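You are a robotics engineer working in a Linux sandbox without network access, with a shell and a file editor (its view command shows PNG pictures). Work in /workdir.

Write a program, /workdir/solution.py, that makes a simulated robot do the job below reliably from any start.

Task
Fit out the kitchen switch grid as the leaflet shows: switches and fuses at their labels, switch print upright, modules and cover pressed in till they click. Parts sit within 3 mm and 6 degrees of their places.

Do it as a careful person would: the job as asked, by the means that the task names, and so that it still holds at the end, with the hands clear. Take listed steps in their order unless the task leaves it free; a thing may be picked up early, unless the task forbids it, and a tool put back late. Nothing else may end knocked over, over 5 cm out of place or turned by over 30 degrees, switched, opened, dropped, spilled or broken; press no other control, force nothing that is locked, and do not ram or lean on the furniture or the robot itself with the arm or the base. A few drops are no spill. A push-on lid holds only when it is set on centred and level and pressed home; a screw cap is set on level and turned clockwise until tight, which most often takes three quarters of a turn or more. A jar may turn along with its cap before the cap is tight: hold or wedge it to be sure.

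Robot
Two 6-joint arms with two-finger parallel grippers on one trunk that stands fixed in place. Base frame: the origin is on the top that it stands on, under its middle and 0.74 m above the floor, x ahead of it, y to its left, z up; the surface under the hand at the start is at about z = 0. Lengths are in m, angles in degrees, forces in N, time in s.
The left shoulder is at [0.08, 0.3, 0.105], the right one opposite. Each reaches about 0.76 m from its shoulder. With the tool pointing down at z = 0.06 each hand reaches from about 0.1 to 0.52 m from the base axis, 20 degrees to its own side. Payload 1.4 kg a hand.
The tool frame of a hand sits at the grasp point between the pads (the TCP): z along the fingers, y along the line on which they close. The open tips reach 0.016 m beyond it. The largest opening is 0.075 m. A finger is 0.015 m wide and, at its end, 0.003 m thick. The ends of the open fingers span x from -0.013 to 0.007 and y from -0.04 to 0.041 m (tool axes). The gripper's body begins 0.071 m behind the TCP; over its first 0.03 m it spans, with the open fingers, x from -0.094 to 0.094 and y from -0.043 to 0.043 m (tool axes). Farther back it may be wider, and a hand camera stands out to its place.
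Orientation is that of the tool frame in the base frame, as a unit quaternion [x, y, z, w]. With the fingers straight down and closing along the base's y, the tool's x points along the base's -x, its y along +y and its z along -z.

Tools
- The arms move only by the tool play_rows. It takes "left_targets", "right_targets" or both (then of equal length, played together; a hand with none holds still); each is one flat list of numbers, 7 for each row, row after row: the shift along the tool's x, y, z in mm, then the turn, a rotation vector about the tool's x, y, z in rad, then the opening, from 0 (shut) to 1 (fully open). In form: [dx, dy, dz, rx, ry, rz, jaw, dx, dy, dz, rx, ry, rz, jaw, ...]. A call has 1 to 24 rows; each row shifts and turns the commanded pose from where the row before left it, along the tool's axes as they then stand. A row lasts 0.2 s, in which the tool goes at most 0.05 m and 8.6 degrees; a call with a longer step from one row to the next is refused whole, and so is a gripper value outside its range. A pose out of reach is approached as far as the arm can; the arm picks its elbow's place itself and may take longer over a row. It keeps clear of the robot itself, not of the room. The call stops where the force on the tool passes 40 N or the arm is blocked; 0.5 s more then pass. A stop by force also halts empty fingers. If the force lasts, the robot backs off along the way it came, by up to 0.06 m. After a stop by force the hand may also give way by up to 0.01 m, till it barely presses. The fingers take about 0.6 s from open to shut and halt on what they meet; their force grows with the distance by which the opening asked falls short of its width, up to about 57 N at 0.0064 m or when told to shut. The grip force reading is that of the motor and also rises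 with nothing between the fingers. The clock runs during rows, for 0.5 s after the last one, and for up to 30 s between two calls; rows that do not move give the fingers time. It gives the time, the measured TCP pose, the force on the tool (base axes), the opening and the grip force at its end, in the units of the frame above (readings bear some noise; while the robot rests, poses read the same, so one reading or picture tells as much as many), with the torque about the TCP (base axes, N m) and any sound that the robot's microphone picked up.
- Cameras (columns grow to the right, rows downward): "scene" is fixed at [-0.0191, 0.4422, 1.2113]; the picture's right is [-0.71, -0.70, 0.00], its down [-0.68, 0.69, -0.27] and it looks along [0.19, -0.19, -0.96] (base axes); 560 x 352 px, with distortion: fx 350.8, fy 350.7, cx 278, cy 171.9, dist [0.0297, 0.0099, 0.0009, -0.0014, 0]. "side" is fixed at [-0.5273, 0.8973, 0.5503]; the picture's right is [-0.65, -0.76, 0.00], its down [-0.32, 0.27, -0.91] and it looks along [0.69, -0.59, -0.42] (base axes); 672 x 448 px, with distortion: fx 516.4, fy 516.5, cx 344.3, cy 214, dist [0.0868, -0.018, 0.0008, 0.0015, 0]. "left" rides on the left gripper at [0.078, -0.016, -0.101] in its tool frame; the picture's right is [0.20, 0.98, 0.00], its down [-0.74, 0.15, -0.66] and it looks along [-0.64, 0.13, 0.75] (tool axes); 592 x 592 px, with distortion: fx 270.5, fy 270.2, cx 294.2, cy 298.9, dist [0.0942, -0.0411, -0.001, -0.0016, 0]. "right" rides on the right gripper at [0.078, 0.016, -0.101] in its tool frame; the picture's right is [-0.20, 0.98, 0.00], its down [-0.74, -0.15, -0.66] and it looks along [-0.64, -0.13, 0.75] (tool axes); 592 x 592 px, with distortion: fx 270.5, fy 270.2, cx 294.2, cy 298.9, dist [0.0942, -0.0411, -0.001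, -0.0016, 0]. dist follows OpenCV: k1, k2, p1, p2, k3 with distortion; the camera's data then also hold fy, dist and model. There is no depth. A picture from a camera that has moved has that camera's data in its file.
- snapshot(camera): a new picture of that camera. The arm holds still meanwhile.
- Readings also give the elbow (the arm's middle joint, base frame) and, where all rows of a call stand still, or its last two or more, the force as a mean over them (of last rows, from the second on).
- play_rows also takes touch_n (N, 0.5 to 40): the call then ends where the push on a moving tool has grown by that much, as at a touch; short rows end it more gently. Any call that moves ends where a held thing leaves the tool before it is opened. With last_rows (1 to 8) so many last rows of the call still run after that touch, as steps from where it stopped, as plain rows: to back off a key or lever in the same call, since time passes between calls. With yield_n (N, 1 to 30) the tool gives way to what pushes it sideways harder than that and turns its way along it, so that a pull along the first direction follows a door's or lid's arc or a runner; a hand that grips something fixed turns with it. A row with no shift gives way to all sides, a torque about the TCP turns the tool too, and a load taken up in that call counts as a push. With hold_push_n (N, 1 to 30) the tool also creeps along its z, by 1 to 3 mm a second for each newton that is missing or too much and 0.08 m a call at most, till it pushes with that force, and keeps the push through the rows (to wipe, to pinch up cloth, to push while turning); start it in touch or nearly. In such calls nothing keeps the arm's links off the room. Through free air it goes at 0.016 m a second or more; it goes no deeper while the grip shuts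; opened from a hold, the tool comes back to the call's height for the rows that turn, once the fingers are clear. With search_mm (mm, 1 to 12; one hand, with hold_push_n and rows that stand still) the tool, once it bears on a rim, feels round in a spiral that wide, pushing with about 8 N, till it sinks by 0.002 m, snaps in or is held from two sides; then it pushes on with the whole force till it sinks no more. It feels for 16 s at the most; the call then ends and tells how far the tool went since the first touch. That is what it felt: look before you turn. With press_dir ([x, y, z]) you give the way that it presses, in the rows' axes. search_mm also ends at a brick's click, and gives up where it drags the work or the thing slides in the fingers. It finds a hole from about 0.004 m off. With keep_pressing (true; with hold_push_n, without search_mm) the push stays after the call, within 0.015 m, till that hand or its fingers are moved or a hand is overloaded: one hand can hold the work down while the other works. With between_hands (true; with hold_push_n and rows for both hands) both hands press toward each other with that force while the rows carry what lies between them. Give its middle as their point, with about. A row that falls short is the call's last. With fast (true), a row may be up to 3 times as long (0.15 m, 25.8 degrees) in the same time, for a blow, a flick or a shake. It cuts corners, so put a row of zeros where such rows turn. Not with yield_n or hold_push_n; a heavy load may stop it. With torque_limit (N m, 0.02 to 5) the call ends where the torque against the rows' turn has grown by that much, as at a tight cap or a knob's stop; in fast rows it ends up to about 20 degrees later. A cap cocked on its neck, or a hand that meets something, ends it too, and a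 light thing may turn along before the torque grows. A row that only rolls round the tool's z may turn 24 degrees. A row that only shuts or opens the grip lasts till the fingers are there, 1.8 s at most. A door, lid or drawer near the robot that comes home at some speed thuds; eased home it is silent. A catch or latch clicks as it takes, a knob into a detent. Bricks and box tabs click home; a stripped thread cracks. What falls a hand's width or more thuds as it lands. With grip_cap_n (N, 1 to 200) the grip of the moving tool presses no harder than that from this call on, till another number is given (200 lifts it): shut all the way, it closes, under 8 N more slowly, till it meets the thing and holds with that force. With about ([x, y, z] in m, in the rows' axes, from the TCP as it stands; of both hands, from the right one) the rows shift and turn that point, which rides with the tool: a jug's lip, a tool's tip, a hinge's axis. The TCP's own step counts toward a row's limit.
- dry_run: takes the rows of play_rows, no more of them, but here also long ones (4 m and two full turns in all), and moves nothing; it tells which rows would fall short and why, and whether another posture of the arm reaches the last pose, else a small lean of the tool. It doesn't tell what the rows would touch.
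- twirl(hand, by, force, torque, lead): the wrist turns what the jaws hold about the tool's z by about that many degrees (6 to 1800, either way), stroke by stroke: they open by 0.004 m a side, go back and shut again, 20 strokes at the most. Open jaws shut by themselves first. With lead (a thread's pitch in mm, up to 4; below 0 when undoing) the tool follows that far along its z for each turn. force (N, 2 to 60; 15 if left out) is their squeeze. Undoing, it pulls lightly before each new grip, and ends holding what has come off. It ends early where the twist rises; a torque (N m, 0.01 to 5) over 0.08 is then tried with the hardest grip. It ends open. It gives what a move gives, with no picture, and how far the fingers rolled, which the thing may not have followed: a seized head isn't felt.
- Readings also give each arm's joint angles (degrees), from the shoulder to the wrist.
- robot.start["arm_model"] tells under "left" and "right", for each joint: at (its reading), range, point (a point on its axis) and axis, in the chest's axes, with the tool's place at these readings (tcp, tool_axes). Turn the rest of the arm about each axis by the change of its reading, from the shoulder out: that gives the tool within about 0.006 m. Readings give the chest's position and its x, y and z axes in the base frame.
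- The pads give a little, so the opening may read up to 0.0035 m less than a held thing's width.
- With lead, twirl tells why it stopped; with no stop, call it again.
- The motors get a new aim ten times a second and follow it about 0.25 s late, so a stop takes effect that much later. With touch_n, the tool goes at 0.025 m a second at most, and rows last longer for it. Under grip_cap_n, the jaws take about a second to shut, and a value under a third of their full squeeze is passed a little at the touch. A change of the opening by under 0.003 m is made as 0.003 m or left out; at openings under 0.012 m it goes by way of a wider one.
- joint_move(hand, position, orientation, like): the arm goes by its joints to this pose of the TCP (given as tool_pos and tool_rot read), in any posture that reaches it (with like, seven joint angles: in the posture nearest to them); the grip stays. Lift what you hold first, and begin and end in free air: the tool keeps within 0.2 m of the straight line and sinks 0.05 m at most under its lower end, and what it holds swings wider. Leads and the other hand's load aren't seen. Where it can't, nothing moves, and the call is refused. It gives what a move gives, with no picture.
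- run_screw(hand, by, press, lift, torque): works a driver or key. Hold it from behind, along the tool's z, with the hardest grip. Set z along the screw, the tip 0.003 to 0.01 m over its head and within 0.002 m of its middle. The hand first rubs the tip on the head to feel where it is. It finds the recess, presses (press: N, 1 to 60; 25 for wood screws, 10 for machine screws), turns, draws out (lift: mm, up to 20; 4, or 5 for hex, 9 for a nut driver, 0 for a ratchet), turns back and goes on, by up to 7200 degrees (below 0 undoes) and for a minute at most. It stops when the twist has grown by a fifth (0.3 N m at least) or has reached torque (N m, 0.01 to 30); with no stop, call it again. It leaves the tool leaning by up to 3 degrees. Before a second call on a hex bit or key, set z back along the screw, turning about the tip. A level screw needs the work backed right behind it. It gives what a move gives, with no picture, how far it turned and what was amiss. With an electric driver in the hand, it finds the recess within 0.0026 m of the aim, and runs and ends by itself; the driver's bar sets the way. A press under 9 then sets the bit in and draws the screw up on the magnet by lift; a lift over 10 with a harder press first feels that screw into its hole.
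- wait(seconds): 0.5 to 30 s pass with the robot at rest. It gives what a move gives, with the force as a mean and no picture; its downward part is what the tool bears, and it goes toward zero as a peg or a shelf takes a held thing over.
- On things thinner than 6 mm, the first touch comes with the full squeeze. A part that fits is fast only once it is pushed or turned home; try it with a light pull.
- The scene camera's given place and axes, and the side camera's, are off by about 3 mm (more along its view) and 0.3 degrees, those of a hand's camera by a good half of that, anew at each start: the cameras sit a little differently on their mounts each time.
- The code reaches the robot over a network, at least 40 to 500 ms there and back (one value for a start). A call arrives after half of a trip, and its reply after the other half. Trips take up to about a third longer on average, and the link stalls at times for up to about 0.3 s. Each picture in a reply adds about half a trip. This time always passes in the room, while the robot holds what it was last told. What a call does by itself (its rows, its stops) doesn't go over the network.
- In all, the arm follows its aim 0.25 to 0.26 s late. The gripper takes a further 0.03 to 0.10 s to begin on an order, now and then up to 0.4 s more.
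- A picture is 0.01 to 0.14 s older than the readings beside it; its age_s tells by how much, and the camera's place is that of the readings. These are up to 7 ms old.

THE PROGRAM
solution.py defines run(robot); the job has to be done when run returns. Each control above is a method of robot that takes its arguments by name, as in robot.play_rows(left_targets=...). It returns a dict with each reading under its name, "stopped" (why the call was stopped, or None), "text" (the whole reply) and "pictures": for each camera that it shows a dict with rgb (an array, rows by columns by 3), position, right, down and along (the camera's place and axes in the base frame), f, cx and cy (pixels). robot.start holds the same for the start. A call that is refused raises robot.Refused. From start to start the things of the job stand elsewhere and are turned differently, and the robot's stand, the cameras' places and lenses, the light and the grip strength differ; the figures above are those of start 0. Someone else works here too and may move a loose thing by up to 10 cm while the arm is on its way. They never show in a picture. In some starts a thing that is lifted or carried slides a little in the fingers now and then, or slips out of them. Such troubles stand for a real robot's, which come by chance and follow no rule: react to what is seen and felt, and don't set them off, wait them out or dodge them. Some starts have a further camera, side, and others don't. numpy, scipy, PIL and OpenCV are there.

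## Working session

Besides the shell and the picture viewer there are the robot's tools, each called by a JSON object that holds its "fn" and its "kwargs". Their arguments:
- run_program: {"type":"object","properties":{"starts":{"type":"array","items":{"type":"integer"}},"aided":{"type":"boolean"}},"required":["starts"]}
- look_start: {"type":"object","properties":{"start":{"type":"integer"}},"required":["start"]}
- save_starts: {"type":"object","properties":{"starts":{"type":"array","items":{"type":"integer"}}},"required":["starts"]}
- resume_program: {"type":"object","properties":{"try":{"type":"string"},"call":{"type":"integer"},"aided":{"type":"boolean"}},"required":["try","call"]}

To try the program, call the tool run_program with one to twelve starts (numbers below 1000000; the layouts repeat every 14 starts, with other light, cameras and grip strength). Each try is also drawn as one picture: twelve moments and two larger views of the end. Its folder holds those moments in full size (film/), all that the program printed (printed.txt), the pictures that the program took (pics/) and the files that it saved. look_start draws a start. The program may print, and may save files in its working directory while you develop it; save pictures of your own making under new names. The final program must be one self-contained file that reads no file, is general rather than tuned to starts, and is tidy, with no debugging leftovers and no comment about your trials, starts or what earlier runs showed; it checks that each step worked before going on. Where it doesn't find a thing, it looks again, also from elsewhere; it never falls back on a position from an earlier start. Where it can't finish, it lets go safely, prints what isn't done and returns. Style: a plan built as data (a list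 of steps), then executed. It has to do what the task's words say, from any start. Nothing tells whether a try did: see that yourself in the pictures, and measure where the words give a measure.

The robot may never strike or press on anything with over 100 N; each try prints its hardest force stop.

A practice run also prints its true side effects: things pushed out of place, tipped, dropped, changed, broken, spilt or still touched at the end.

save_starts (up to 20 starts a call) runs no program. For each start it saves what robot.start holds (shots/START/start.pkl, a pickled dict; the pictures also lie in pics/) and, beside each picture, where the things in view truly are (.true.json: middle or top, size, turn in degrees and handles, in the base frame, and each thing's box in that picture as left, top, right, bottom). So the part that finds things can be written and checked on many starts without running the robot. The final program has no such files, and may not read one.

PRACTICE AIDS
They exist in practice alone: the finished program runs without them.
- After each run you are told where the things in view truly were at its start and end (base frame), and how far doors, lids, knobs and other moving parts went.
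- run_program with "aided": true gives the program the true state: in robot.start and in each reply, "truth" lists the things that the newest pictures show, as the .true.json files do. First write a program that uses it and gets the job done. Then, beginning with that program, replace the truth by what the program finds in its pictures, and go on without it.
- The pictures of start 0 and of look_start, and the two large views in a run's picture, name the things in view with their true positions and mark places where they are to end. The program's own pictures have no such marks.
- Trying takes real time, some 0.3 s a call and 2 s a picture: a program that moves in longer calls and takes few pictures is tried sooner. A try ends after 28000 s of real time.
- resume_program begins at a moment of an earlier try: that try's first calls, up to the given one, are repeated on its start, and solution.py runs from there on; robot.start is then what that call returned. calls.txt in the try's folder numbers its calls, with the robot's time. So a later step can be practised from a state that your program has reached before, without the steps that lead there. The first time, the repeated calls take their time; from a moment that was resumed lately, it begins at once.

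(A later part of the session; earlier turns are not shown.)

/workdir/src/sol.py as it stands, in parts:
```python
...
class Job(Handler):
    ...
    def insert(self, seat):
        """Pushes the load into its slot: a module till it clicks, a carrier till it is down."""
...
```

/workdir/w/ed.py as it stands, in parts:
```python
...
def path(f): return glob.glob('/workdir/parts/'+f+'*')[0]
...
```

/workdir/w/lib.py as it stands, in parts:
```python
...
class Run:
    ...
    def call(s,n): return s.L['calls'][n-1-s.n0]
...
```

```bash
cd /workdir; grep -v "errors\|genuine" runs/023_start26/log.txt | sed -n '/=== step 1 /,$p' | cut -c1-190 | awk '!/sighted/ || c++<60' | head -150
```

```text
[16] === step 1 t 38.9 real 48 fit the oven switch
[20]   sighted 20 oven switch [273.28 554.96  19.03] 0 0.41
[20]   measure part 20 0.4 [ 0.22 -0.16  0.67  0.24  0.08 -0.58] ('at', array([273.28, 554.88,  -0.48]), np.float64(-57.9))
[20] oven switch [ 0.27  0.55 -0.  ] -57.94 ('left', np.float64(5.7358124315953773e-05), 0) [-0. -0.  1.]
[22]   measure part 22 0.46 [ 0.87 -0.5   0.36  0.02 -0.33 -0.61] ('at', array([273.29, 554.42,  -0.14]), np.float64(-58.5))
[22] pick 0.0015 0.4341
[26] opening 0.0331 [-0.2 -1.1  1.8] [ 0.97  0.    0.59 -0.    0.2  -0.  ]
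[27] gauge 0.48 [-0.99  0.03 -0.59  0.06 -0.12  0.06] 0.0331
[33] PRACTICE DROP 1
[33] TROUBLE dropped for practice
[35] === step 2 t 73.6 real 90 fit the hob switch
[35]   sighted 9 hob switch [172.67 486.14  17.29] 0 0.4211
[37]   sighted 37 hob switch [164.56 480.69  18.91] 0 0.41
[37]   sighted 37 hob switch [164.56 480.77  18.68] 0 0.4115
[40]   askew 0.4263 [-1.55 -2.25 -0.61 -0.98  4.04 -0.64]
[40]   second 40 0.3933 1.4238 [ 0.11 -0.79  0.49 -0.   -0.   -0.8 ]
[40] hob switch [0.16 0.48 0.  ] -101.2532 ('left', np.float64(4.9596636486626267e-05), 0) [0. 0. 1.]
[42]   measure part 42 0.42 [-0.74  0.22 -0.87 -0.23  0.59  0.31] ('at', array([164.07, 481.04,  -0.95]), np.float64(-101.0))
[42] pick 0.0015 0.6502
[45] opening 0.0331 [-0.6 -0.1  1.4] [ 0.17  0.    2.16 -0.    0.04 -0.  ]
[46] gauge 0.39 [-0.28 -0.01 -0.57 -0.14 -0.55  0.05] 0.0331
[49] drift 0.2828
[49]   measure grid 49 0.64 [ 0.26  0.29 -0.08  0.06 -0.03  0.05] 
[49] miss [ 0.56 -0.85 17.45 -0.31  0.06 -0.14]
[58] drift 0.2828
[58]   measure grid 58 0.66 [0.07 0.01 0.06 0.07 0.07 0.01] 
[58] miss [ 0.94 -0.27  0.51 -0.01 -0.01 -0.1 ]
[66] drift 0.2828
[66]   measure grid 66 0.66 [ 0.02  0.01 -0.1   0.01  0.03  0.09] 
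[66] miss [ 0.13 -0.77  0.17 -0.12  0.06 -0.05]
[69] drift 0.2828
[69]   measure grid 69 0.67 [ 0.07  0.11  0.13  0.02 -0.01  0.03] 
[69] miss [-0.25 -0.73 -0.15 -0.21  0.13  0.02]
[73] drift 0.2
[73]   measure grid 73 0.67 [0.08 0.32 0.16 0.07 0.   0.06] 
[73] miss [-0.37 -0.35  0.29 -0.12  0.01  0.16]
[74]     [-0.56  0.51 11.9   0.36  0.17  0.09] [-0.3  0.8  3.6] 0
[75]     [-0.59  0.68  6.95  0.55  0.23  0.09] [-0.9  0.9  5.3] 0
[76]     press 10 [300.47 335.99  70.69] [-0.9 -0.5 12.4] 0
[77]     press 15 [300.08 336.36  69.18] [ 0.3 -0.6 15.7] 0
[78]     press 20 [300.22 336.69  65.  ] [-0.7  0.  18.9] 1
[79]     [-1.14  0.55 -1.51  0.13  0.12  0.13] [ 0.7 -0.5  2. ] 1
[81] === step 3 t 142.8 real 194 fit the hood switch
[81]   sighted 40 hood switch [272.18 632.82  18.48] 0 0.3482
[83]   sighted 83 hood switch [273.76 633.92  19.88] 0 0.3504
[83]   sighted 83 hood switch [273.68 633.74  20.14] 0 0.3494
[85]   askew 0.3562 [-1.07 -3.25 -2.84 -2.56 -0.85 -0.01]
[85]   second 85 0.318 0.5295 [-0.46 -1.21 -0.48 -0.   -0.   -0.08]
[85] hood switch [0.27 0.63 0.  ] -84.5426 ('left', np.float64(0.43313820047308005), 0) [0. 0. 1.]
[87]   measure part 87 0.37 [ 1.63 -0.69  1.95  0.04  0.38  0.05] ('at', array([272.07, 632.78,   0.48]), np.float64(-84.5))
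[87] pick 0.0035 0.7187
[91] opening 0.0331 [-0.8 -0.1  2. ] [-0.57  0.   -0.36  0.   -0.1  -0.  ]
[92] gauge 0.42 [ 0.41 -0.08 -0.76 -0.09 -0.09 -0.18] 0.0331
[98] PRACTICE DROP 3
[98] TROUBLE dropped for practice
[100] === step 1 t 174.8 real 235 fit the oven switch
[102]   sighted 40 oven switch [202.75 503.2   20.77] 0 0.3229
[104]   sighted 104 oven switch [199.04 501.25  12.27] 173 0.556
[104]   sighted 104 oven switch [199.04 501.26  12.24] 173 0.5557
[107]   askew 0.5092 [ 0.91  2.21 -2.52  0.31 -2.08 -0.34]
[107]   second 107 0.4742 -3.0675 [ 0.43  2.47 -5.15 -0.    0.05 -0.43]
[107] oven switch [0.2  0.5  0.04] -59.3734 None [-0.1  -0.06 -0.99]
[109] relay 15.0011 ('left', 40, 0.020800000000000003, array([0.21, 0.55, 0.02]), array([-0.69,  0.69,  0.21]))
[111] relay 15.0011 ('left', 40, 0.020800000000000003, array([0.21, 0.55, 0.02]), array([-0.69,  0.69,  0.21]))
[113] relay 15.0011 ('left', 40, 0.020800000000000003, array([0.21, 0.55, 0.02]), array([-0.69,  0.69,  0.21]))
[115] relay 15.0011 ('left', 40, 0.020800000000000003, array([0.21, 0.55, 0.02]), array([-0.69,  0.69,  0.21]))
[117] relay 15.0011 ('left', 40, 0.020800000000000003, array([0.21, 0.55, 0.02]), array([-0.69,  0.69,  0.21]))
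[119] TROUBLE there is no way to bring the oven switch within reach
[121] === step 3 t 221.9 real 304 fit the hood switch
[123]   sighted 85 hood switch [271.91 635.06  17.27] 0 0.3432
[123]   sighted 20 hood switch [272.98 632.91  18.45] 0 0.3579
[123]   sighted 119 hood switch [334.69 715.43  11.67] 84 0.4119
[125]   sighted 125 hood switch [335.01 716.39  14.16] 84 0.3756
[155]   sighted 155 hood switch [335.51 716.53  14.4 ] 84 0.3826
[172] TROUBLE the hood switch is not to be seen
[174] === step 1 t 454.6 real 632 fit the oven switch
[176]   sighted 176 oven switch [199.46 501.3   11.98] 173 0.544
[176]   sighted 176 oven switch [199.45 501.29  12.  ] 173 0.5424
[179]   askew 0.5184 [ 0.43  2.3  -2.45  0.   -1.82 -0.75]
[179]   second 179 0.488 -3.4818 [-0.09  2.69 -5.37 -0.    0.07 -0.62]
[179] oven switch [0.2  0.5  0.04] -59.1199 None [-0.1  -0.06 -0.99]
[181] relay 15.0011 ('left', 40, 0.020800000000000003, array([0.21, 0.55, 0.02]), array([-0.69,  0.69,  0.21]))
[183] relay 15.0011 ('left', 40, 0.020800000000000003, array([0.21, 0.55, 0.02]), array([-0.69,  0.69,  0.21]))
[185] relay 15.0011 ('left', 40, 0.020800000000000003, array([0.21, 0.55, 0.02]), array([-0.69,  0.69,  0.21]))
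[187] relay 15.0011 ('left', 40, 0.020800000000000003, array([0.21, 0.55, 0.02]), array([-0.69,  0.69,  0.21]))
[189] relay 15.0011 ('left', 40, 0.020800000000000003, array([0.21, 0.55, 0.02]), array([-0.69,  0.69,  0.21]))
[191] TROUBLE there is no way to bring the oven switch within reach
[193] === step 3 t 501.3 real 697 fit the hood switch
[195]   sighted 195 hood switch [334.93 716.04  13.44] 84 0.3889
[197]   sighted 197 hood switch [335.05 717.3   13.28] 84 0.3677
[207]   sighted 207 hood switch [484.81 488.9   27.97] 173 0.3679
[211]   sighted 211 hood switch [335.01 716.49  12.78] 84 0.3833
[213]   sighted 213 hood switch [333.01 721.3    7.87] 84 0.3648
[215]   sighted 215 hood switch [334.39 719.97  10.46] 84 0.3692
[218]   sighted 218 hood switch [126.8  176.72  26.92] 173 0.4202
[220]   sighted 220 hood switch [124.6  177.95  31.54] 173 0.5072
[220]   sighted 220 hood switch [124.8  177.92  30.63] 173 0.5084
[222]   askew 0.4022 [ 1.4   2.12  5.01 15.41  3.19  2.65]
[222]   second 222 0.3245 5.8876 [-0.04 -3.36  6.77 -0.    0.17 -1.47]
[226]   askew 0.4756 [-6.15 -4.57 11.32 -3.14 14.03  2.02]
[226]   second 226 0.4756 7.7066 [-6.15 -4.57 11.32 -3.14 14.03  2.02]
[226] hood switch [0.13 0.18 0.04] -92.53 None [-0.18 -0.23 -0.96]
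[243] relay inf None
[243] TROUBLE there is no way to bring the hood switch within reach
[243] === step 1 t 660.5 real 915 fit the oven switch
[245]   sighted 245 oven switch [199.12 500.67  11.97] 173 0.5367
[245]   sighted 245 oven switch [199.13 500.69  11.91] 173 0.5383
[248]   askew 0.5311 [ 2.16  1.89 -5.25  0.19 -6.67 -1.05]
[248]   second 248 0.4629 -4.1118 [-0.63  1.83 -1.41 -0.    0.09 -0.81]
[248] oven switch [0.2  0.5  0.03] -58.9148 None [-0.1  -0.06 -0.99]
[250] relay 15.0011 ('left', 40, 0.020800000000000003, array([0.27, 0.57, 0.02]), array([ 0.69, -0.69,  0.21]))
[255]   measure part 255 0.37 [ 0.05 -4.63 -3.92  0.41 -0.19 -2.37] ('at', array([201.92, 502.38,  34.19]), np.float64(-56.5))
[255] pick 0.003 2.2054
[259] opening 0.0204 [1.2 0.6 1.8] [ 0.66  0.   -0.62 -0.   -0.08 -0.  ]
[260] gauge 0.41 [-0.21  0.37 -2.44 -0.26 -0.11  0.03] 0.0204
[264] drift 0.4
[267] set down [-0.9  -0.56 -0.74 -0.1   0.19  0.1 ] [-1.   0.1  5. ]
[273]   sighted 253 oven switch [197.31 499.47  14.11] 173 0.6619
[273]   sighted 248 oven switch [196.37 500.24  12.29] 173 0.4966
[301]   sighted 301 oven switch [ 275.73 -172.19   19.1 ] 0 0.3257
[319]   sighted 319 oven switch [303.49 535.61  19.25] 0 0.2693
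[321] TROUBLE the oven switch is not to be seen
[323] === step 3 t 867.4 real 1162 fit the hood switch
[325]   sighted 248 hood switch [ 75.52 392.97  20.21] 0 0.2647
[328]   sighted 325 hood switch [124.27 177.71  28.93] 173 0.5159
[331]   sighted 331 hood switch [123.98 177.53  29.92] 173 0.5117
[331]   sighted 331 hood switch [124.14 177.52  30.2 ] 173 0.5114
[333]   askew 0.3307 [0.26 2.16 6.45 9.93 3.36 1.6 ]
[333]   second 333 0.3182 4.9082 [-0.6  -3.16  7.34 -0.    0.18 -1.55]
[337]   askew 0.4405 [-5.63 -5.5  14.69 -6.01 14.11  2.91]
[337]   second 337 0.4405 7.9392 [-5.63 -5.5  14.69 -6.01 14.11  2.91]
[337] hood switch [0.13 0.18 0.03] -92.8242 None [-0.23 -0.23 -0.95]
[355] relay 16.5969 ('left', -40, 0.038200000000000005, array([0.21, 0.53, 0.01]), array([-0.7,  0.7,  0.1]))
[357] relay 16.0969 ('left', -40, 0.038200000000000005, array([0.21, 0.53, 0.01]), array([-0.7,  0.7,  0.1]))
[359] relay 16.0969 ('left', -40, 0.038200000000000005, array([0.21, 0.53, 0.01]), array([-0.7,  0.7,  0.1]))
[361] relay 16.0969 ('left', -40, 0.038200000000000005, array([0.21, 0.53, 0.01]), array([-0.7,  0.7,  0.1]))
[363] relay 16.0969 ('left', -40, 0.038200000000000005, array([0.21, 0.53, 0.01]), array([-0.7,  0.7,  0.1]))
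[365] TROUBLE there is no way to bring the hood switch within reach
[367] === step 1 t 964.7 real 1287 fit the oven switch
[405]   sighted 405 oven switch [298.64 543.08  11.51] 173 0.4228
[410] TROUBLE the oven switch is not to be seen
[412] === step 3 t 1087.0 real 1425 fit the hood switch
[415]   sighted 415 hood switch [123.97 177.6   29.6 ] 173 0.5214
[415]   sighted 415 hood switch [123.93 177.6   29.79] 173 0.5211
[417]   askew 0.4022 [ 5.71  2.66  4.84 15.69 -6.16  0.18]
[417]   second 417 0.4022 5.2156 [ 5.71  2.66  4.84 15.69 -6.16  0.18]
[417] hood switch [0.12 0.17 0.04] -92.7286 None [ 0.16  0.1  -0.98]
[446] relay 15.5881 ('left', -30, 0.020800000000000003, array([0.14, 0.6 , 0.02]), array([ 0.98, -0.  ,  0.21]))
[449] relay 15.0881 ('left', -30, 0.020800000000000003, array([0.14, 0.48, 0.02]), array([ 0.98, -0.  ,  0.21]))
[451] relay 15.0881 ('left', -30, 0.020800000000000003, array([0.33, 0.49, 0.02]), array([ 0.69, -0.69,  0.21]))
```

View /workdir/runs/023_start26/film.png

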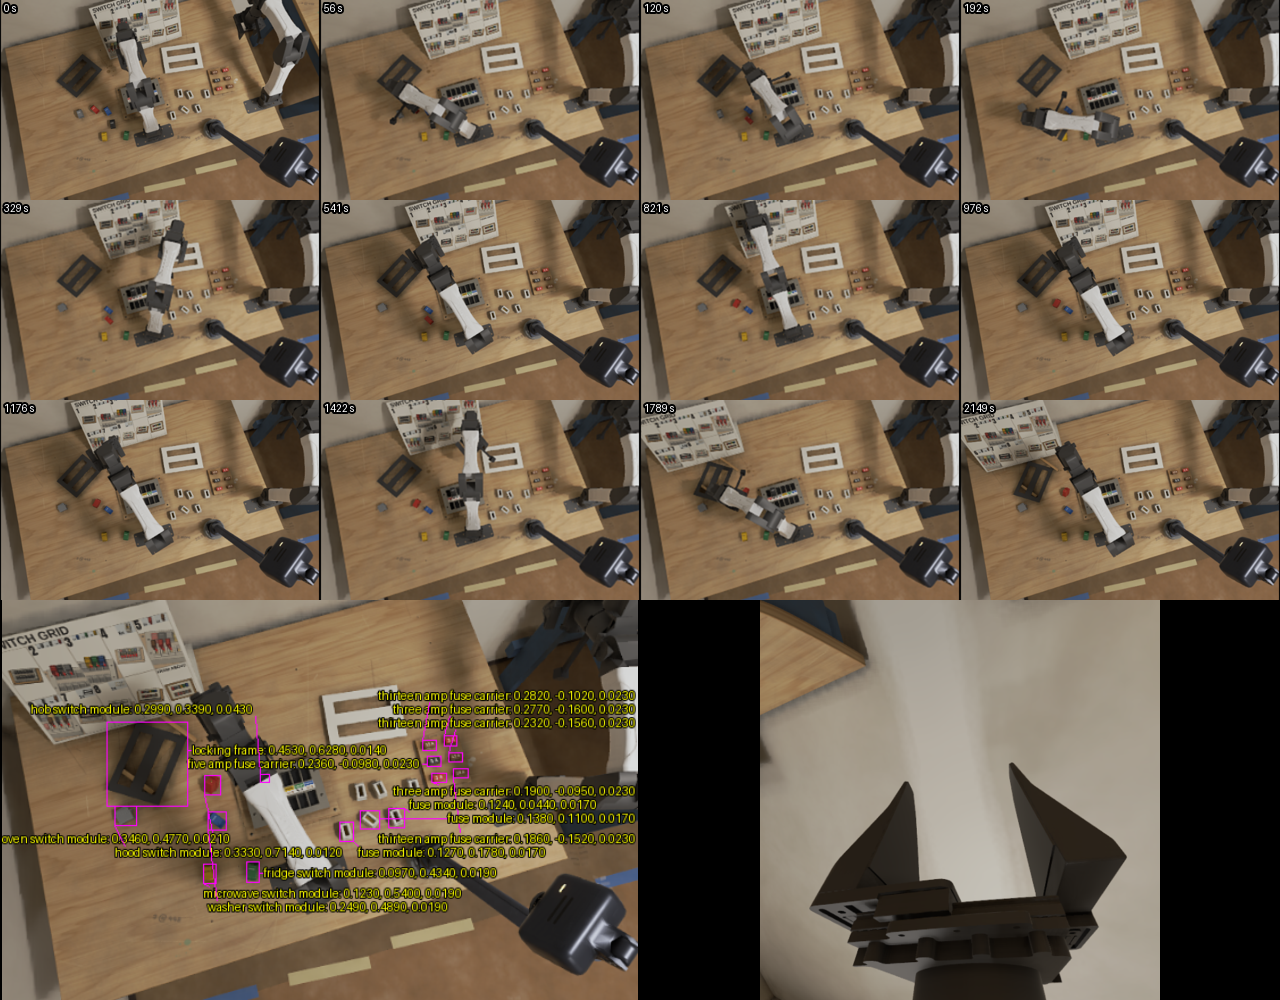

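```bash
cd /workdir; grep -v "errors\|genuine" runs/023_start26/log.txt | sed -n '/^\[451\]/,$p' | cut -c1-170 | grep -v sighted | head -90; cat w/ov.py
```

```text
[451] relay 15.0881 ('left', -30, 0.020800000000000003, array([0.33, 0.49, 0.02]), array([ 0.69, -0.69,  0.21]))
[453] relay 15.0881 ('left', -30, 0.020800000000000003, array([0.14, 0.48, 0.02]), array([ 0.98, -0.  ,  0.21]))
[455] relay 15.0881 ('left', -30, 0.020800000000000003, array([0.33, 0.49, 0.02]), array([ 0.69, -0.69,  0.21]))
[457] TROUBLE there is no way to bring the hood switch within reach
[459] === step 1 t 1161.5 real 1523 fit the oven switch
[505] TROUBLE the oven switch is not to be seen
[507] === step 3 t 1290.2 real 1670 fit the hood switch
[568]   askew 0.3989 [ 1.53  2.02  5.2  15.49  3.08  2.41]
[568]   second 568 0.3377 4.8597 [-0.21 -3.64  7.7  -0.    0.18 -1.52]
[572]   askew 0.4857 [-4.35 -6.92 16.12 -9.1  13.57  2.77]
[572]   second 572 0.4857 -9.4334 [-4.35 -6.92 16.12 -9.1  13.57  2.77]
[572] hood switch [0.13 0.18 0.03] -92.5976 None [-0.28 -0.22 -0.93]
[587] relay 15.9686 ('left', -30, 0.038200000000000005, array([0.16, 0.56, 0.01]), array([ 0.99, -0.  ,  0.1 ]))
[589] relay 15.4686 ('left', -30, 0.038200000000000005, array([0.18, 0.54, 0.01]), array([ 0.99, -0.  ,  0.1 ]))
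[591] relay 15.4686 ('left', -30, 0.038200000000000005, array([0.18, 0.54, 0.01]), array([ 0.99, -0.  ,  0.1 ]))
[593] relay 15.4686 ('left', -30, 0.038200000000000005, array([0.18, 0.54, 0.01]), array([ 0.99, -0.  ,  0.1 ]))
[595] relay 15.4686 ('left', -30, 0.038200000000000005, array([0.18, 0.54, 0.01]), array([ 0.99, -0.  ,  0.1 ]))
[597] TROUBLE there is no way to bring the hood switch within reach
[599] === step 1 t 1590.3 real 2039 fit the oven switch
[641]   askew 0.4795 [-0.66  2.33  5.8  12.87 -1.78  0.56]
[641]   second 641 0.4795 -4.5179 [-0.66  2.33  5.8  12.87 -1.78  0.56]
[641] oven switch [0.3  0.54 0.03] -135.0202 None [ 0.1  -0.06 -0.99]
[641] relay 15.0301 ('left', 40, 0.020800000000000003, array([0.19, 0.55, 0.02]), array([ 0.69, -0.69,  0.21]))
[646]   measure part 646 0.49 [ 0.75  2.59 -5.36 -1.08  2.26 -0.81] ('at', array([299.42, 540.83,  34.68]), np.float64(-134.5))
[646] pick 0.008 2.8641
[648]   measure part 648 0.5 [ 1.03 -0.1  -0.45  0.25 -0.07  0.14] ('at', array([298.89, 540.18,  35.07]), np.float64(-134.6))
[648] pick 0.0042 0.5761
[651] opening 0.0202 [-1.5  0.3  1.4] [ 0.63  0.    1.05 -0.    0.01  0.  ]
[652] gauge 0.45 [ 1.3   0.01 -3.43 -0.21  0.68 -0.67] 0.0202
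[656] drift 0.2828
[659] set down [ 0.75  0.06 -0.48  0.21 -0.54 -0.17] [-0.6  0.9  4.8]
[666]   askew 0.5221 [ 0.09  3.04 10.5  13.47 -1.62 -0.41]
[666]   second 666 0.5221 -7.2984 [ 0.09  3.04 10.5  13.47 -1.62 -0.41]
[666] oven switch [0.22 0.52 0.03] -133.8822 None [ 0.11 -0.06 -0.99]
[666] relay 14.983 ('left', 40, 0.020800000000000003, array([0.33, 0.49, 0.02]), array([ 0.69, -0.69,  0.21]))
[671]   measure part 671 0.39 [-0.26 -0.2  -3.86 -3.17  1.64 -0.59] ('at', array([221.57, 519.87,  34.13]), np.float64(-133.5))
[671] pick 0.0064 3.713
[675] opening 0.0202 [-0.3  0.4  1.2] [-0.67 -0.    0.2   0.   -0.02  0.  ]
[676] gauge 0.25 [-9.49 -0.09 -8.33 -0.43 23.45 -0.04] 0.0202
[679] drift 0.4472
[682] set down [-1.58 -4.77 -0.74  0.62 -0.14  0.66] [-1.9  1.8  9.2]
[690]   askew 0.2121 [  7.54   6.05  -1.46   9.29 -20.79  17.75]
[690]   second 690 0.1547 -2.9627 [-0.84  0.71 -2.05  0.    0.    4.99]
[693]   askew 0.2103 [  0.46  -2.33  -5.29 -21.61 -15.95  -4.79]
[693]   second 693 0.1848 2.55 [-0.18  2.43 -2.05  0.    0.    1.32]
[695]   askew 0.2992 [-0.45 -0.67  5.85  1.61  1.14  3.74]
[695]   second 695 0.2832 6.3661 [-0.36 -1.08  4.32  0.    0.    3.82]
[695] oven switch [0.35 0.48 0.01] 46.5824 ('left', np.float64(4.9596636488402623e-05), 0) [ 0. -0.  1.]
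[697]   measure part 697 0.17 [-0.18  0.88 -0.57  0.07  0.06 -1.25] 
[697] TROUBLE the oven switch is no longer where it was
[699] === step 3 t 1834.5 real 2305 fit the hood switch
[703]   askew 0.3968 [ 1.65  1.82  5.63 15.87  2.89  2.17]
[703]   second 703 0.3282 3.5486 [-0.2  -4.47 12.05  0.    0.08 -0.7 ]
[707]   askew 0.4706 [-4.35 -6.96 15.46 -8.48 12.83  3.16]
[707]   second 707 0.4706 6.7297 [-4.35 -6.96 15.46 -8.48 12.83  3.16]
[707] hood switch [0.13 0.18 0.03] -92.7941 None [-0.27 -0.21 -0.94]
[722] relay 15.8501 ('left', -30, 0.038200000000000005, array([0.16, 0.56, 0.01]), array([ 0.99, -0.  ,  0.1 ]))
[724] relay 15.3501 ('left', -30, 0.038200000000000005, array([0.18, 0.54, 0.01]), array([ 0.99, -0.  ,  0.1 ]))
[726] relay 15.3501 ('left', -30, 0.038200000000000005, array([0.18, 0.54, 0.01]), array([ 0.99, -0.  ,  0.1 ]))
[728] relay 15.3501 ('left', -30, 0.038200000000000005, array([0.18, 0.54, 0.01]), array([ 0.99, -0.  ,  0.1 ]))
[730] relay 15.3501 ('left', -30, 0.038200000000000005, array([0.18, 0.54, 0.01]), array([ 0.99, -0.  ,  0.1 ]))
[732] TROUBLE there is no way to bring the hood switch within reach
[734] === step 1 t 1912.5 real 2398 fit the oven switch
[739]   askew 0.1949 [ 10.55   1.81  -0.95 -10.73 -27.86  11.18]
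[739]   second 739 0.1706 -10.184 [ -0.6    3.28 -10.36  -0.     0.     4.96]
[742]   askew 0.2407 [-3.15 -0.12  9.36 -4.39 -1.05  0.29]
[742]   second 742 0.2014 0.9485 [-0.24  2.33 -0.17  0.    0.    0.99]
[744]   askew 0.2796 [-8.64  1.15  0.62  1.81 10.8   6.59]
[744]   second 744 0.2669 2.6568 [-2.25 -0.53 -0.17  0.   -0.    2.02]
[746]   askew 0.243 [-6.24 -6.66 12.41 -9.4   2.57  0.16]
[746]   second 746 0.2006 3.5802 [-0.74 -0.94 -0.17  0.    0.   -1.63]
[790] TROUBLE the oven switch is not to be seen
[792] === step 3 t 2069.5 real 2559 fit the hood switch
[799]   askew 0.4542 [  4.87  -1.45  -1.29  -0.89 -12.81  -1.76]
[799]   second 799 0.4542 6.2958 [  4.87  -1.45  -1.29  -0.89 -12.81  -1.76]
[799] hood switch [0.23 0.1  0.04] -96.1543 None [-0.11  0.23 -0.97]
[799] relay 15.0722 ('left', 30, 0.038200000000000005, array([0.14, 0.6 , 0.01]), array([0.99, 0.  , 0.1 ]))
[801] relay 15.0722 ('left', 30, 0.038200000000000005, array([0.14, 0.62, 0.01]), array([0.99, 0.  , 0.1 ]))
[806]   measure part 806 0.33 [-2.43 -0.19  0.16  0.55 -6.17  2.15] ('at', array([231.09, 102.45,  44.25]), np.float64(-99.2))
[806] pick 0.0066 5.8878
[809] opening 0.0017 [1.4 0.  1.1] [ 0.49 -0.    1.09  0.   -0.17  0.  ]
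[809] TROUBLE the jaws did not close on the hood switch
[813] end t 2149.1 real 2662 cpu 582
import sys,pickle,glob,cv2,numpy as np
# ov.py run n1,n2,... [cols] [scale] [crop x0,y0,x1,y1] [raw]
a=(sys.argv[1]+':*').split(':'); run=glob.glob(f'/workdir/runs/{int(a[0]):03d}_start{a[1]}')[0]; L=pickle.load(open(run+'/log.pkl','rb'))
ns=[int(x) for x in sys.argv[2].split(',')]; cols=int(sys.argv[3]) if len(sys.argv)>3 else 3; sc=float(sys.argv[4]) if len(sys.argv)>4 else 1.2
x0,y0,x1,y1=map(int,sys.argv[5].split(',')) if len(sys.argv)>5 else (0,0,592,400)
ims=[]
F=dict(zip([i for i,c in enumerate(L['calls'],L.get('n0',0)+1) if c[0]=='snapshot'][::-1],sorted([f for f in glob.glob(run+'/pics/*.png') if '/000_' not in f],key=lambda f:int(f.split('/')[-1].split('_')[0]))[::-1]))
for n in ns:
    f=F[n]; im=cv2.imread(f); im=(255*(im/255)**.8).astype(np.uint8); im=cv2.resize(im,None,fx=sc,fy=sc,interpolation=cv2.INTER_CUBIC)
    if 'raw' not in sys.argv:
      for t,c in zip([t for t in L['tracks'] if t['n']==n],[(0,255,0),(255,0,255),(255,255,0),(0,128,255)]*9):
        for u,v in (t['uv']+.5)*sc-.5: cv2.circle(im,(int(round(u)),int(round(v))),1 if sc>2.4 else 0,c,-1)
    im=im[int(y0*sc):int(y1*sc),int(x0*sc):int(x1*sc)]
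    if 'scene' not in f: im=im[::-1,::-1]
    o=np.zeros((int(y1*sc)-int(y0*sc),int(x1*sc)-int(x0*sc),3),np.uint8); o[:im.shape[0],:im.shape[1]]=im
    cv2.putText(o,str(n),(3,16),0,.6,(0,255,255),1); ims.append(o)
ims+=[ims[0]*0]*(-len(ims)%cols)
cv2.imwrite('/workdir/w/a.png',np.vstack([np.hstack(ims[k:k+cols]) for k in range(0,len(ims),cols)]))
```

```bash
cd /workdir; grep -v "errors\|genuine" runs/023_start20/log.txt | grep -E "===|TROUBLE|relay|STOPPED|set down|second|askew|switch \[|module \[|carrier \[|frame \[|opening" | grep -v sighted | cut -c1-150 | head -170
```

```text
[0] === step 0 t 0 real 0 find the grid
[16] === step 1 t 35.8 real 43 fit the oven switch
[19] oven switch [0.3  0.06 0.  ] -92.3764 ('right', np.float64(2.1596063042637117), 10) [-0. -0.  1.]
[25] opening 0.0332 [1.1 1.3 1.2] [ 0.75 -0.    0.21 -0.    0.22 -0.  ]
[32] TROUBLE dropped for practice
[34] === step 2 t 62.1 real 75 fit the hob switch
[38]   askew 0.5099 [-2.3   0.68  0.11 -0.86  1.68  0.22]
[38]   second 38 0.4763 -0.412 [-1.66  1.    0.19 -0.   -0.   -0.01]
[39] hob switch [ 0.13 -0.08  0.  ] -114.1549 ('right', np.float64(2.6127042331662045), 0) [ 0. -0.  1.]
[44] opening 0.0329 [-0.7 -0.5  1.8] [ 0.21 -0.    1.22 -0.   -0.06  0.  ]
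[66] === step 3 t 107.7 real 146 fit the hood switch
[70]   askew 0.5295 [-0.83 -0.99  0.78 -0.12  1.54  0.31]
[70]   second 70 0.5044 0.7414 [-0.13 -0.92 -0.11 -0.    0.    0.16]
[70] hood switch [0.26 0.17 0.  ] -66.322 ('right', np.float64(4.962212974803181), 20) [ 0. -0.  1.]
[81] opening 0.0332 [-0.1 -1.  -0.2] [-1.15 -0.   -0.71 -0.    0.06 -0.  ]
[87] TROUBLE dropped for practice
[90] === step 1 t 143.0 real 190 fit the oven switch
[159] TROUBLE the oven switch is not to be seen
[161] === step 3 t 317.3 real 405 fit the hood switch
[165]   askew 0.5077 [-0.25 -0.15  0.4  -0.5   2.54 -0.8 ]
[165]   second 165 0.4712 0.3102 [-0.91 -0.06  0.91 -0.48  0.   -0.05]
[165] hood switch [0.25 0.19 0.01] -48.0539 None [-0.66  0.74  0.1 ]
[168] relay 15.3856 ('left', 80, 0.038200000000000005, array([0.29, 0.05, 0.01]), array([-0.7, -0.7,  0.1]))
[183] opening 0.0372 [ 0.2 -1.1  9. ] [-3.81  0.    1.41 -0.   -0.83 -0.  ]
[191] set down [-2.1   0.25 -0.72  0.13 -0.03  0.12] [ 1.1 -0.8  2.7]
[210]   askew 0.5244 [  3.3    1.05   2.71   2.96 -13.08  -3.58]
[210]   second 210 0.5244 -3.4534 [  3.3    1.05   2.71   2.96 -13.08  -3.58]
[210] hood switch [ 0.22 -0.39  0.03] -111.6033 None [ 0.03  0.24 -0.97]
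[214] relay 15.0093 ('right', -30, 0.038200000000000005, array([ 0.22, -0.44,  0.01]), array([0.99, 0.  , 0.1 ]))
[217] relay 17.1162 ('right', -30, 0.038200000000000005, array([ 0.2 , -0.44,  0.01]), array([0.99, 0.  , 0.1 ]))
[219] relay 17.5253 ('right', -30, 0.038200000000000005, array([ 0.42, -0.32,  0.01]), array([0.  , 0.99, 0.1 ]))
[233] opening 0.0415 [0.9 0.6 2.9] [-1.27  0.    0.85 -0.   -0.43  0.  ]
[233] TROUBLE the jaws did not close on the hood switch
[235] === step 1 t 501.4 real 671 fit the oven switch
[242]   askew 0.4397 [ 2.65 -0.    1.08 -0.99  0.12 -0.62]
[242]   second 242 0.4421 -1.2488 [ 1.83 -2.86  2.55  0.    0.25 -0.05]
[242] oven switch [0.27 0.14 0.02] -174.7773 None [ 0.09 -0.97  0.21]
[242] relay 3.477 ('left', 60, 0.0234, array([0.2 , 0.04, 0.  ]), array([0., 0., 1.]))
[252] opening 0.0226 [-0.6 -0.5  2.4] [-0.46 -0.    1.05 -0.    0.29  0.  ]
[260] set down [ 1.65  4.25  1.67  1.08 -0.48 -0.12] [-1.3  0.3  4.1]
[267]   askew 0.4391 [ 1.3  -0.32 -1.57  1.18 -1.05  1.05]
[267]   second 267 0.4281 -1.953 [ 1.46 -0.7  -0.59  0.    0.    1.16]
[267] oven switch [0.21 0.03 0.  ] 44.9506 ('left', np.float64(7.155992171145154), 20) [ 0. -0.  1.]
[272] opening 0.0325 [-0.9 -0.8  3.3] [ 0.29  0.    1.75  0.    0.09 -0.  ]
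[340] === step 3 t 644.0 real 863 fit the hood switch
[350]   askew 0.4389 [ 0.2  -1.54  0.31 -0.17 -0.15 -0.01]
[350]   second 350 0.4392 -1.1126 [-1.29 -1.37  0.5  -0.15  0.    0.02]
[350] hood switch [0.29 0.05 0.01] -135.1739 None [-0.71 -0.7   0.1 ]
[350] relay 3.777 ('left', 60, 0.0344, array([0.2 , 0.04, 0.  ]), array([0., 0., 1.]))
[367] opening 0.0325 [-1.2 -1.1  8.9] [-14.2    0.     5.15  -0.    -3.64  -0.  ]
[376] set down [ 4.49  3.66  1.3   0.4  -1.07  0.53] [-0.5  2.5  6.2]
[383]   askew 0.4094 [-0.21 -1.05 -0.39 -1.05 -1.42  0.67]
[383]   second 383 0.3906 0.9527 [-0.86 -0.55 -1.51 -0.   -0.    0.73]
[383] hood switch [0.2  0.03 0.  ] 91.5042 ('right', np.float64(2.672818392283169), 0) [-0. -0.  1.]
[392] opening 0.0332 [0.3 0.1 2. ] [-0.58  0.   -0.95  0.   -0.18 -0.  ]
[416] === step 4 t 808.8 real 1086 fit the microwave switch
[421]   askew 0.5096 [-0.47  0.15  0.9   0.22  1.14 -0.34]
[421]   second 421 0.4937 1.0088 [-0.15 -0.08 -0.71  0.    0.   -0.27]
[421] microwave switch [0.19 0.1  0.  ] -86.9075 ('right', np.float64(0.6633497056530688), 0) [-0. -0.  1.]
[427] opening 0.0329 [0.2 0.5 1.7] [ 0.17  0.    0.54 -0.   -0.02 -0.  ]
[455] === step 5 t 862.4 real 1159 fit the fridge switch
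[459]   askew 0.5183 [ 0.38 -1.28  0.67 -0.29  0.38  0.07]
[459]   second 459 0.5175 1.0988 [ 0.65 -0.82  0.15 -0.   -0.   -0.11]
[460] fridge switch [0.12 0.06 0.  ] -68.5931 ('right', np.float64(3.484801506467079), 0) [ 0. -0.  1.]
[466] opening 0.0329 [ 0.6 -1.1  1.7] [-0.75 -0.    0.34  0.   -0.03  0.  ]
[473] TROUBLE dropped for practice
[476] === step 6 t 893.1 real 1196 fit the washer switch
[481]   askew 0.5068 [ 1.14 -0.94 -0.29 -0.83  0.38  0.04]
[481]   second 481 0.4989 1.0602 [ 1.48 -0.14 -0.03 -0.   -0.   -0.04]
[481] washer switch [ 0.29 -0.02  0.  ] -124.5127 ('right', np.float64(0.12140219231585114), 0) [ 0. -0.  1.]
[488] opening 0.0329 [-1.2 -0.7 -0.7] [-0.03  0.   -0.73  0.   -0.08 -0.  ]
[504] === step 5 t 935.6 real 1254 fit the fridge switch
[510]   askew 0.5081 [ 0.28  0.21  2.21 -0.37 -1.01  0.41]
[510]   second 510 0.5077 -0.3777 [ 0.36  0.75  0.99 -0.    0.    0.37]
[510] fridge switch [0.23 0.12 0.  ] 78.255 ('right', np.float64(2.9137000548167626), 10) [-0. -0.  1.]
[518] opening 0.0332 [0.  0.9 0.8] [ 0.4  -0.   -0.   -0.   -0.09  0.  ]
[542] === step 7 t 990.7 real 1331 fit the oven's fuse module
[547]   askew 0.5963 [-0.37 -0.31  0.4  -0.22  0.84  1.16]
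[547]   second 547 0.5867 0.6444 [-0.13 -0.2  -0.55 -0.    0.    1.06]
[548] fuse module [ 0.15 -0.35  0.  ] -111.0424 None [-0. -0.  1.]
[564] relay 6.2684 ('right', -20, 0.042, array([ 0.32, -0.38,  0.  ]), array([0., 0., 1.]))
[572] opening 0.0229 [-0.1  0.   2.8] [-0.15  0.   -0.17  0.   -0.5  -0.  ]
[580] set down [ 0.48  1.28  2.29  0.58 -0.2   0.23] [0.5 0.3 9.5]
[589]   askew 0.5526 [ 0.11 -0.58  0.7  -0.08 -0.45  0.3 ]
[589]   second 589 0.5529 2.1225 [ 0.03 -0.45 -1.82  0.   -0.    0.35]
[589] fuse module [ 0.32 -0.38  0.  ] -0.0698 ('right', np.float64(0.00010008453711840559), 0) [-0.  0.  1.]
[595] opening 0.0332 [-0.2  0.8  1.7] [ 0.1   0.   -0.29 -0.   -0.   -0.  ]
[615] === step 8 t 1097.3 real 1478 fit the hob's fuse module
[621]   askew 0.5556 [ 0.04 -0.04  0.48 -0.49  0.56  0.29]
[621]   second 621 0.5493 1.4033 [ 0.29  0.26 -1.17 -0.    0.    0.21]
[621] fuse module [ 0.29 -0.45  0.  ] -74.3757 ('right', np.float64(0.00010008453712462284), 0) [ 0. -0.  1.]
[627] opening 0.0329 [0.  0.5 2.8] [-0.29 -0.    1.58  0.    0.08  0.  ]
[634] TROUBLE dropped for practice
[636] === step 9 t 1137.9 real 1523 fit the hood's fuse module
[643]   askew 0.5678 [-0.    0.01 -0.48  0.63  0.73 -0.04]
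[643]   second 643 0.5596 0.3228 [ 0.35 -0.27 -0.81  0.    0.   -0.04]
[643] fuse module [ 0.21 -0.51  0.  ] -94.8987 ('right', np.float64(0.00010008453711662924), 0) [-0. -0.  1.]
[650] opening 0.0329 [-0.5 -0.5  2.8] [ 0.47 -0.    0.4   0.    0.2   0.  ]
[674] === step 10 t 1200.4 real 1607 fit the microwave's fuse module
[680]   askew 0.6066 [-0.42  0.76  0.34  0.69  1.09  0.05]
[680]   second 680 0.594 0.2778 [ 0.06  0.48 -0.08  0.    0.   -0.07]
[680] fuse module [ 0.14 -0.49  0.  ] -99.2435 ('right', np.float64(0.00010008453712284648), 0) [-0. -0.  1.]
[687] opening 0.0329 [-0.8 -0.4  2.6] [ 0.02 -0.   -0.04 -0.   -0.13  0.  ]
[707] === step 11 t 1261.9 real 1686 fit the fridge's fuse module
[713]   askew 0.5832 [-0.57 -2.61  3.3  -1.82  2.52  0.1 ]
[713]   second 713 0.5648 0.4054 [ 0.25 -0.46 -0.34  0.    0.   -0.18]
[714] fuse module [ 0.14 -0.43  0.  ] -95.5795 ('right', np.float64(0.00010008453711840559), 0) [-0. -0.  1.]
[721] opening 0.0332 [ 1.1 -0.8  4.2] [-0.61 -0.   -0.38 -0.    0.16 -0.  ]
[741] === step 12 t 1319.7 real 1762 fit the washer's fuse module
[746]   askew 0.5729 [-1.34 -0.17  1.25  0.51  0.79  1.58]
[746]   second 746 0.5616 1.1545 [-1.03 -0.37  0.    0.    0.    1.66]
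[746] fuse module [ 0.22 -0.38  0.  ] -109.6335 ('right', np.float64(0.00010008453711662924), 0) [-0. -0.  1.]
[753] opening 0.0329 [-0.5 -0.1  3.5] [-0.49  0.    1.79  0.    0.02  0.  ]
[768] === step 8 t 1370.5 real 1828 fit the hob's fuse module
[772]   askew 0.5239 [-0.01  0.97 -0.39  0.47  0.81 -0.59]
[772]   second 772 0.5162 -1.7957 [ 2.25  0.81 -0.17  0.25 -0.    0.03]
[772] fuse module [ 0.34 -0.51  0.01] -7.5374 None [-0.99  0.13  0.1 ]
[772] relay 2.8957 ('right', -50, 0.0344, array([ 0.32, -0.4 ,  0.  ]), array([0., 0., 1.]))
[779] opening 0.0332 [-0.3 -0.3  0.6] [ 0.92  0.    1.46  0.   -0.18 -0.  ]
[785] STOPPED stopped in row 1 (right hand): the force on the tool passed its limit at 40 N (the readings are from after the stop); the commanded pose
[785] TROUBLE stopped in row 1 (right hand): the force on the tool passed its limit at 40 N (the readings are from after the stop); the commanded pose
[789] === step 8 t 1446.6 real 1958 fit the hob's fuse module
[795] set down [-2.84 -2.33  4.1   0.23  1.33  0.73] [ 1.1 -2.5  9.8]
[804]   askew 0.5923 [-0.21 -0.56  1.15 -1.78  0.75  0.07]
[804]   second 804 0.5845 1.2584 [ 0.07  0.38 -0.26  0.    0.   -0.35]
[804] fuse module [ 0.32 -0.41  0.  ] -91.3393 ('right', np.float64(0.00010008453712551102), 0) [ 0. -0.  1.]
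[811] opening 0.0329 [-1.2  0.4  1.6] [-0.62  0.   -0.23  0.   -0.01  0.  ]
[842] === step 13 t 1527.9 real 2069 fit the oven's 13 A fuse carrier
[847]   askew 0.5502 [-1.59 -0.6   3.47  2.59  9.4   0.63]
[847]   second 847 0.5196 8.9987 [ 1.33 -2.36  6.95 -0.    0.    0.76]
[847] 13 A fuse carrier [ 0.24 -0.58  0.01] -174.8511 ('right', np.float64(0.00010008453712107013), 0) [-0. -0.  1.]
[853] opening 0.0301 [-1.  -0.3  1.7] [-0.09  0.   -1.41  0.   -0.04 -0.  ]
[860] TROUBLE dropped for practice
[862] === step 14 t 1560.8 real 2104 fit the hob's 3 A fuse carrier
[866]   askew 0.6259 [-3.12  1.75 -1.71  3.28  6.16 -1.59]
[866]   second 866 0.6259 6.715 [-3.12  1.75 -1.71  3.28  6.16 -1.59]
[866] 3 A fuse carrier [ 0.25 -0.63  0.01] -175.6887 ('right', np.float64(0.3758946929415493), 0) [-0.11  0.05  0.99]
[872] opening 0.031 [-0.7  0.7  0.7] [-0.19  0.   -0.08 -0.    0.29 -0.  ]
[928] TROUBLE the 3 A fuse carrier does not go in
[931] === step 14 t 1641.3 real 2231 fit the hob's 3 A fuse carrier
[1010] TROUBLE the 3 A fuse carrier does not go in
[1013] === step 14 t 1724.7 real 2367 fit the hob's 3 A fuse carrier
[1013] relay 1.2157 ('right', 0, 0.031, array([ 0.26, -0.5 ,  0.  ]), array([0., 0., 1.]))
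[1019] set down [-0.88 -2.54  1.69 -0.66  0.14  0.01] [-0.9 -0.2  8.1]
[1029]   askew 0.6107 [ 0.49 -2.9   8.51  0.16  2.01  0.1 ]
[1029]   second 1029 0.5928 7.6137 [ 1.1  -2.92  8.12 -0.    0.    0.06]
[1029] 3 A fuse carrier [ 0.15 -0.58  0.01] -174.0274 ('right', np.float64(0.00010008453712284648), 0) [-0. -0.  1.]
[1035] opening 0.0298 [-0.1  0.   0.5] [ 0.71 -0.    1.52  0.    0.24  0.  ]
[1052] === step 15 t 1799.0 real 2467 fit the hood's 3 A fuse carrier
[1057]   askew 0.6841 [-0.27  0.3  -1.34 -0.38  0.72  0.13]
[1057]   second 1057 0.6806 -0.2564 [-0.9   0.26 -0.9  -0.42  0.    0.07]
[1057] 3 A fuse carrier [ 0.29 -0.5   0.  ] -150.1931 None [-0.86 -0.49  0.16]
[1057] relay 3.2919 ('right', -50, 0.031, array([ 0.22, -0.5 ,  0.  ]), array([0., 0., 1.]))
[1065] opening 0.0298 [ 0.8 -1.3  2.9] [-0.01  0.    0.8   0.    0.06 -0.  ]
[1074] set down [ 1.49  0.85  0.79  0.73 -0.63 -0.32] [-2.1 -0.5  5.3]
[1083]   askew 0.6505 [ 0.32 -0.7   2.72 -1.24  0.46  1.22]
[1083]   second 1083 0.6285 1.679 [ 0.24 -0.32  0.36  0.    0.    0.69]
[1083] 3 A fuse carrier [ 0.22 -0.5   0.  ] 179.3227 ('right', np.float64(0.00010008453711662924), 0) [-0. -0.  1.]
[1088] opening 0.0298 [0.5 0.3 2. ] [ 0.16 -0.    2.01 -0.    0.14  0.  ]
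[1103] === step 13 t 1925.9 real 2652 fit the oven's 13 A fuse carrier
[1110]   askew 0.5889 [ 0.41 -0.17  1.43  0.7   2.46  0.59]
[1110]   second 1110 0.5444 6.1615 [ 0.56 -0.1   0.87  0.    0.    0.72]
[1110] 13 A fuse carrier [ 0.21 -0.64  0.01] -173.7925 ('right', np.float64(0.16627501456813332), 0) [-0. -0.  1.]
[1115] opening 0.0298 [-0.7  2.   2.1] [-0.2   0.    1.81 -0.    0.09 -0.  ]
[1133] === step 16 t 1971.7 real 2716 fit the microwave's 13 A fuse carrier
[1138]   askew 0.5977 [-0.56 -0.78 -0.06 -1.44  2.3   1.71]
[1138]   second 1138 0.5498 7.0846 [ 0.14 -0.09  0.14  0.    0.    1.37]
[1138] 13 A fuse carrier [ 0.16 -0.64  0.01] -173.1814 ('right', np.float64(0.05604684908892432), 0) [-0. -0.  1.]
[1143] opening 0.0298 [0.5 0.9 1.9] [-0.24 -0.    2.27 -0.   -0.02 -0.  ]
[1172] === step 17 t 2026.3 real 2785 fit the fridge's 5 A fuse carrier
```

```bash
cd /workdir; python3 - <<'E'
import sys; sys.path.insert(0,'w')
from lib import *
R=Run(23,26)
for n,c in enumerate(R.L['calls'],1):
    if 495<n<660 and c[0]=='snapshot':
        p=c[2]['pictures'][c[1]['camera']]
        print(n,c[1]['camera'],np.round(p['position'],2),end=' | ')
print()
for n,c in enumerate(R.L['calls'],1):
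    if 495<n<700 and c[0]=='play_rows' and isinstance(c[2],dict):
        f=np.linalg.norm(c[2]['left_contact_force'])
        if f>6: print(n,c[2]['t'],c[2]['left_tool_pos'],c[2]['left_contact_force'],c[2].get('heard'))
        elif c[2].get('heard'): print(n,c[2].get('heard'))
E
```

```text
496 left [0.15 0.23 0.22] | 499 left [0.09 0.6  0.23] | 501 left [0.08 0.42 0.23] | 503 left [0.3  0.48 0.23] | 505 left [0.22 0.51 0.23] | 509 left [0.06 0.19 0.23] | 512 left [0.33 0.61 0.2 ] | 514 left [0.29 0.53 0.22] | 516 scene [-0.02  0.29  1.23] | 519 left [-0.02  0.28  0.23] | 522 left [0.41 0.45 0.21] | 526 left [0.02 0.32 0.23] | 530 left [0.37 0.53 0.21] | 532 left [0.4  0.54 0.19] | 535 left [0.31 0.09 0.23] | 537 left [0.11 0.   0.21] | 539 left [ 0.28 -0.04  0.19] | 541 left [0.12 0.23 0.23] | 544 left [ 0.07 -0.11  0.2 ] | 546 left [ 0.27 -0.14  0.18] | 550 left [0.18 0.71 0.2 ] | 552 left [0.36 0.67 0.18] | 554 left [0.33 0.24 0.22] | 556 left [0.36 0.55 0.2 ] | 558 left [0.19 0.59 0.23] | 560 left [0.18 0.4  0.23] | 562 left [0.37 0.4  0.23] | 564 left [0.07 0.14 0.23] | 566 left [0.05 0.19 0.23] | 568 left [0.11 0.08 0.23] | 572 left [0.14 0.25 0.23] | 589 left [0.14 0.47 0.23] | 591 left [0.16 0.45 0.23] | 593 left [0.16 0.46 0.23] | 595 left [0.16 0.46 0.23] | 597 left [0.16 0.46 0.23] | 601 left [0.34 0.5  0.22] | 604 scene [-0.02  0.29  1.23] | 607 left [ 0.2  -0.16  0.21] | 609 left [ 0.12 -0.1   0.22] | 611 left [0.35 0.05 0.23] | 613 left [ 0.11 -0.07  0.22] | 615 left [ 0.31 -0.09  0.22] | 617 left [0.2  0.21 0.22] | 620 left [ 0.06 -0.19  0.21] | 622 left [ 0.3  -0.21  0.21] | 626 left [0.21 0.75 0.22] | 628 left [0.42 0.72 0.21] | 630 left [0.38 0.21 0.22] | 632 left [0.42 0.58 0.22] | 634 left [0.22 0.63 0.23] | 636 left [0.42 0.4  0.22] | 638 left [0.36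 0.47 0.22] | 641 left [0.16 0.48 0.26] | 644 left [0.16 0.47 0.23] | 646 left [0.4  0.45 0.1 ] | 648 left [0.4  0.45 0.11] | 652 left [0.4  0.46 0.08] | 656 left [0.2  0.55 0.18] | 
531 1411.1 [0.4201, 0.6467, 0.1208] [-4.2, -5.4, -3.1] None
551 1482.0 [0.3662, 0.7859, 0.1308] [-3.1, -6.2, -2.2] None
681 1792.2 [0.3401, 0.4773, 0.0373] [-1.6, 0.7, 6.1] None
682 1793.4 [0.3399, 0.4774, 0.0371] [-1.9, 1.8, 9.2] None
```

```bash
cd /workdir; python3 w/ov.py 23:26 516,604 2 1.4 0,0,560,352 raw; cp w/a.png w/b.png;  python3 w/ov.py 23:26 522,530,532,552,556,562 3 0.8 0,0,592,592 raw; python3 - <<'E'
import sys; sys.path.insert(0,'w')
from lib import *
R=Run(23,26)
for n in range(520,563):
    c=R.call(n)
    if c[0]=='play_rows': print(n,c[2]['t'],c[2]['left_tool_pos'],c[2]['left_contact_force'],c[2]['left_tool_rot'])
E
```

```text
520 1364.9 [0.1697, 0.3148, 0.1287] [0.2, -1.6, 1.5] [-0.405, 0.914, -0.009, -0.005]
521 1369.5 [0.4486, 0.5334, 0.1216] [-3.0, -2.5, -2.4] [-0.536, 0.839, -0.006, 0.093]
523 1380.2 [0.154, 0.2494, 0.1303] [0.3, 1.0, -0.4] [0.077, 0.997, -0.008, 0.004]
524 1385.8 [-0.0406, 0.2719, 0.1279] [0.0, -0.5, -0.8] [0.968, 0.25, 0.005, -0.001]
525 1387.0 [-0.0407, 0.2723, 0.128] [0.6, -0.9, -1.4] [0.969, 0.248, 0.005, -0.001]
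527 1397.5 [0.1539, 0.2442, 0.1307] [0.6, 0.1, 0.2] [0.112, 0.994, -0.002, 0.008]
528 1403.2 [0.3374, 0.5828, 0.1449] [0.2, 0.3, -0.5] [-0.646, 0.759, 0.01, 0.076]
529 1404.7 [0.3706, 0.6187, 0.1232] [-1.9, -2.7, -1.4] [-0.673, 0.733, 0.01, 0.095]
531 1411.1 [0.4201, 0.6467, 0.1208] [-4.2, -5.4, -3.1] [-0.649, 0.735, 0.017, 0.194]
533 1421.5 [0.4244, 0.1727, 0.1234] [3.4, -0.7, 1.7] [-0.174, 0.985, -0.009, 0.017]
534 1423.5 [0.3804, 0.1181, 0.1252] [2.8, -0.4, 0.8] [-0.083, 0.997, 0.007, -0.009]
536 1430.5 [0.1828, -0.0497, 0.1231] [1.2, -2.4, 0.6] [0.328, 0.94, -0.08, 0.043]
538 1438.0 [0.3872, -0.0621, 0.1157] [-2.7, 2.6, -1.3] [0.079, 0.978, -0.134, 0.142]
540 1447.0 [0.1648, 0.2919, 0.1258] [0.5, -1.3, 1.0] [-0.328, 0.945, 0.003, -0.007]
542 1455.2 [0.1804, -0.16, 0.1297] [-1.5, 4.8, -1.6] [0.313, 0.932, -0.156, 0.094]
543 1456.8 [0.1426, -0.1899, 0.121] [0.1, 2.7, -2.6] [0.353, 0.915, -0.172, 0.092]
545 1463.2 [0.3768, -0.1895, 0.1239] [-1.6, 1.8, -0.3] [0.155, 0.94, -0.228, 0.202]
547 1471.3 [0.5936, 0.4116, 0.1218] [1.9, 0.6, 0.1] [-0.418, 0.874, -0.056, 0.24]
548 1476.9 [0.1355, 0.8012, 0.1266] [-0.3, -2.6, -1.9] [0.852, -0.486, -0.075, -0.179]
549 1478.1 [0.1345, 0.8015, 0.1268] [-1.0, -3.1, -1.8] [0.853, -0.485, -0.075, -0.179]
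551 1482.0 [0.3662, 0.7859, 0.1308] [-3.1, -6.2, -2.2] [0.706, -0.635, -0.061, -0.306]
553 1490.0 [0.3762, 0.2967, 0.1209] [2.8, 0.4, 1.6] [-0.325, 0.945, 0.009, -0.019]
555 1498.6 [0.3753, 0.6506, 0.1224] [-1.6, -2.3, -1.1] [-0.675, 0.711, 0.019, 0.198]
557 1507.3 [0.1408, 0.6455, 0.1263] [0.9, -0.1, -0.7] [0.848, -0.53, 0.001, 0.012]
559 1511.7 [0.1402, 0.4705, 0.1304] [0.8, 2.2, 0.7] [0.79, -0.614, -0.006, 0.008]
561 1516.5 [0.3793, 0.473, 0.1248] [-2.4, -1.2, -0.8] [-0.559, 0.829, 0.006, -0.012]
```

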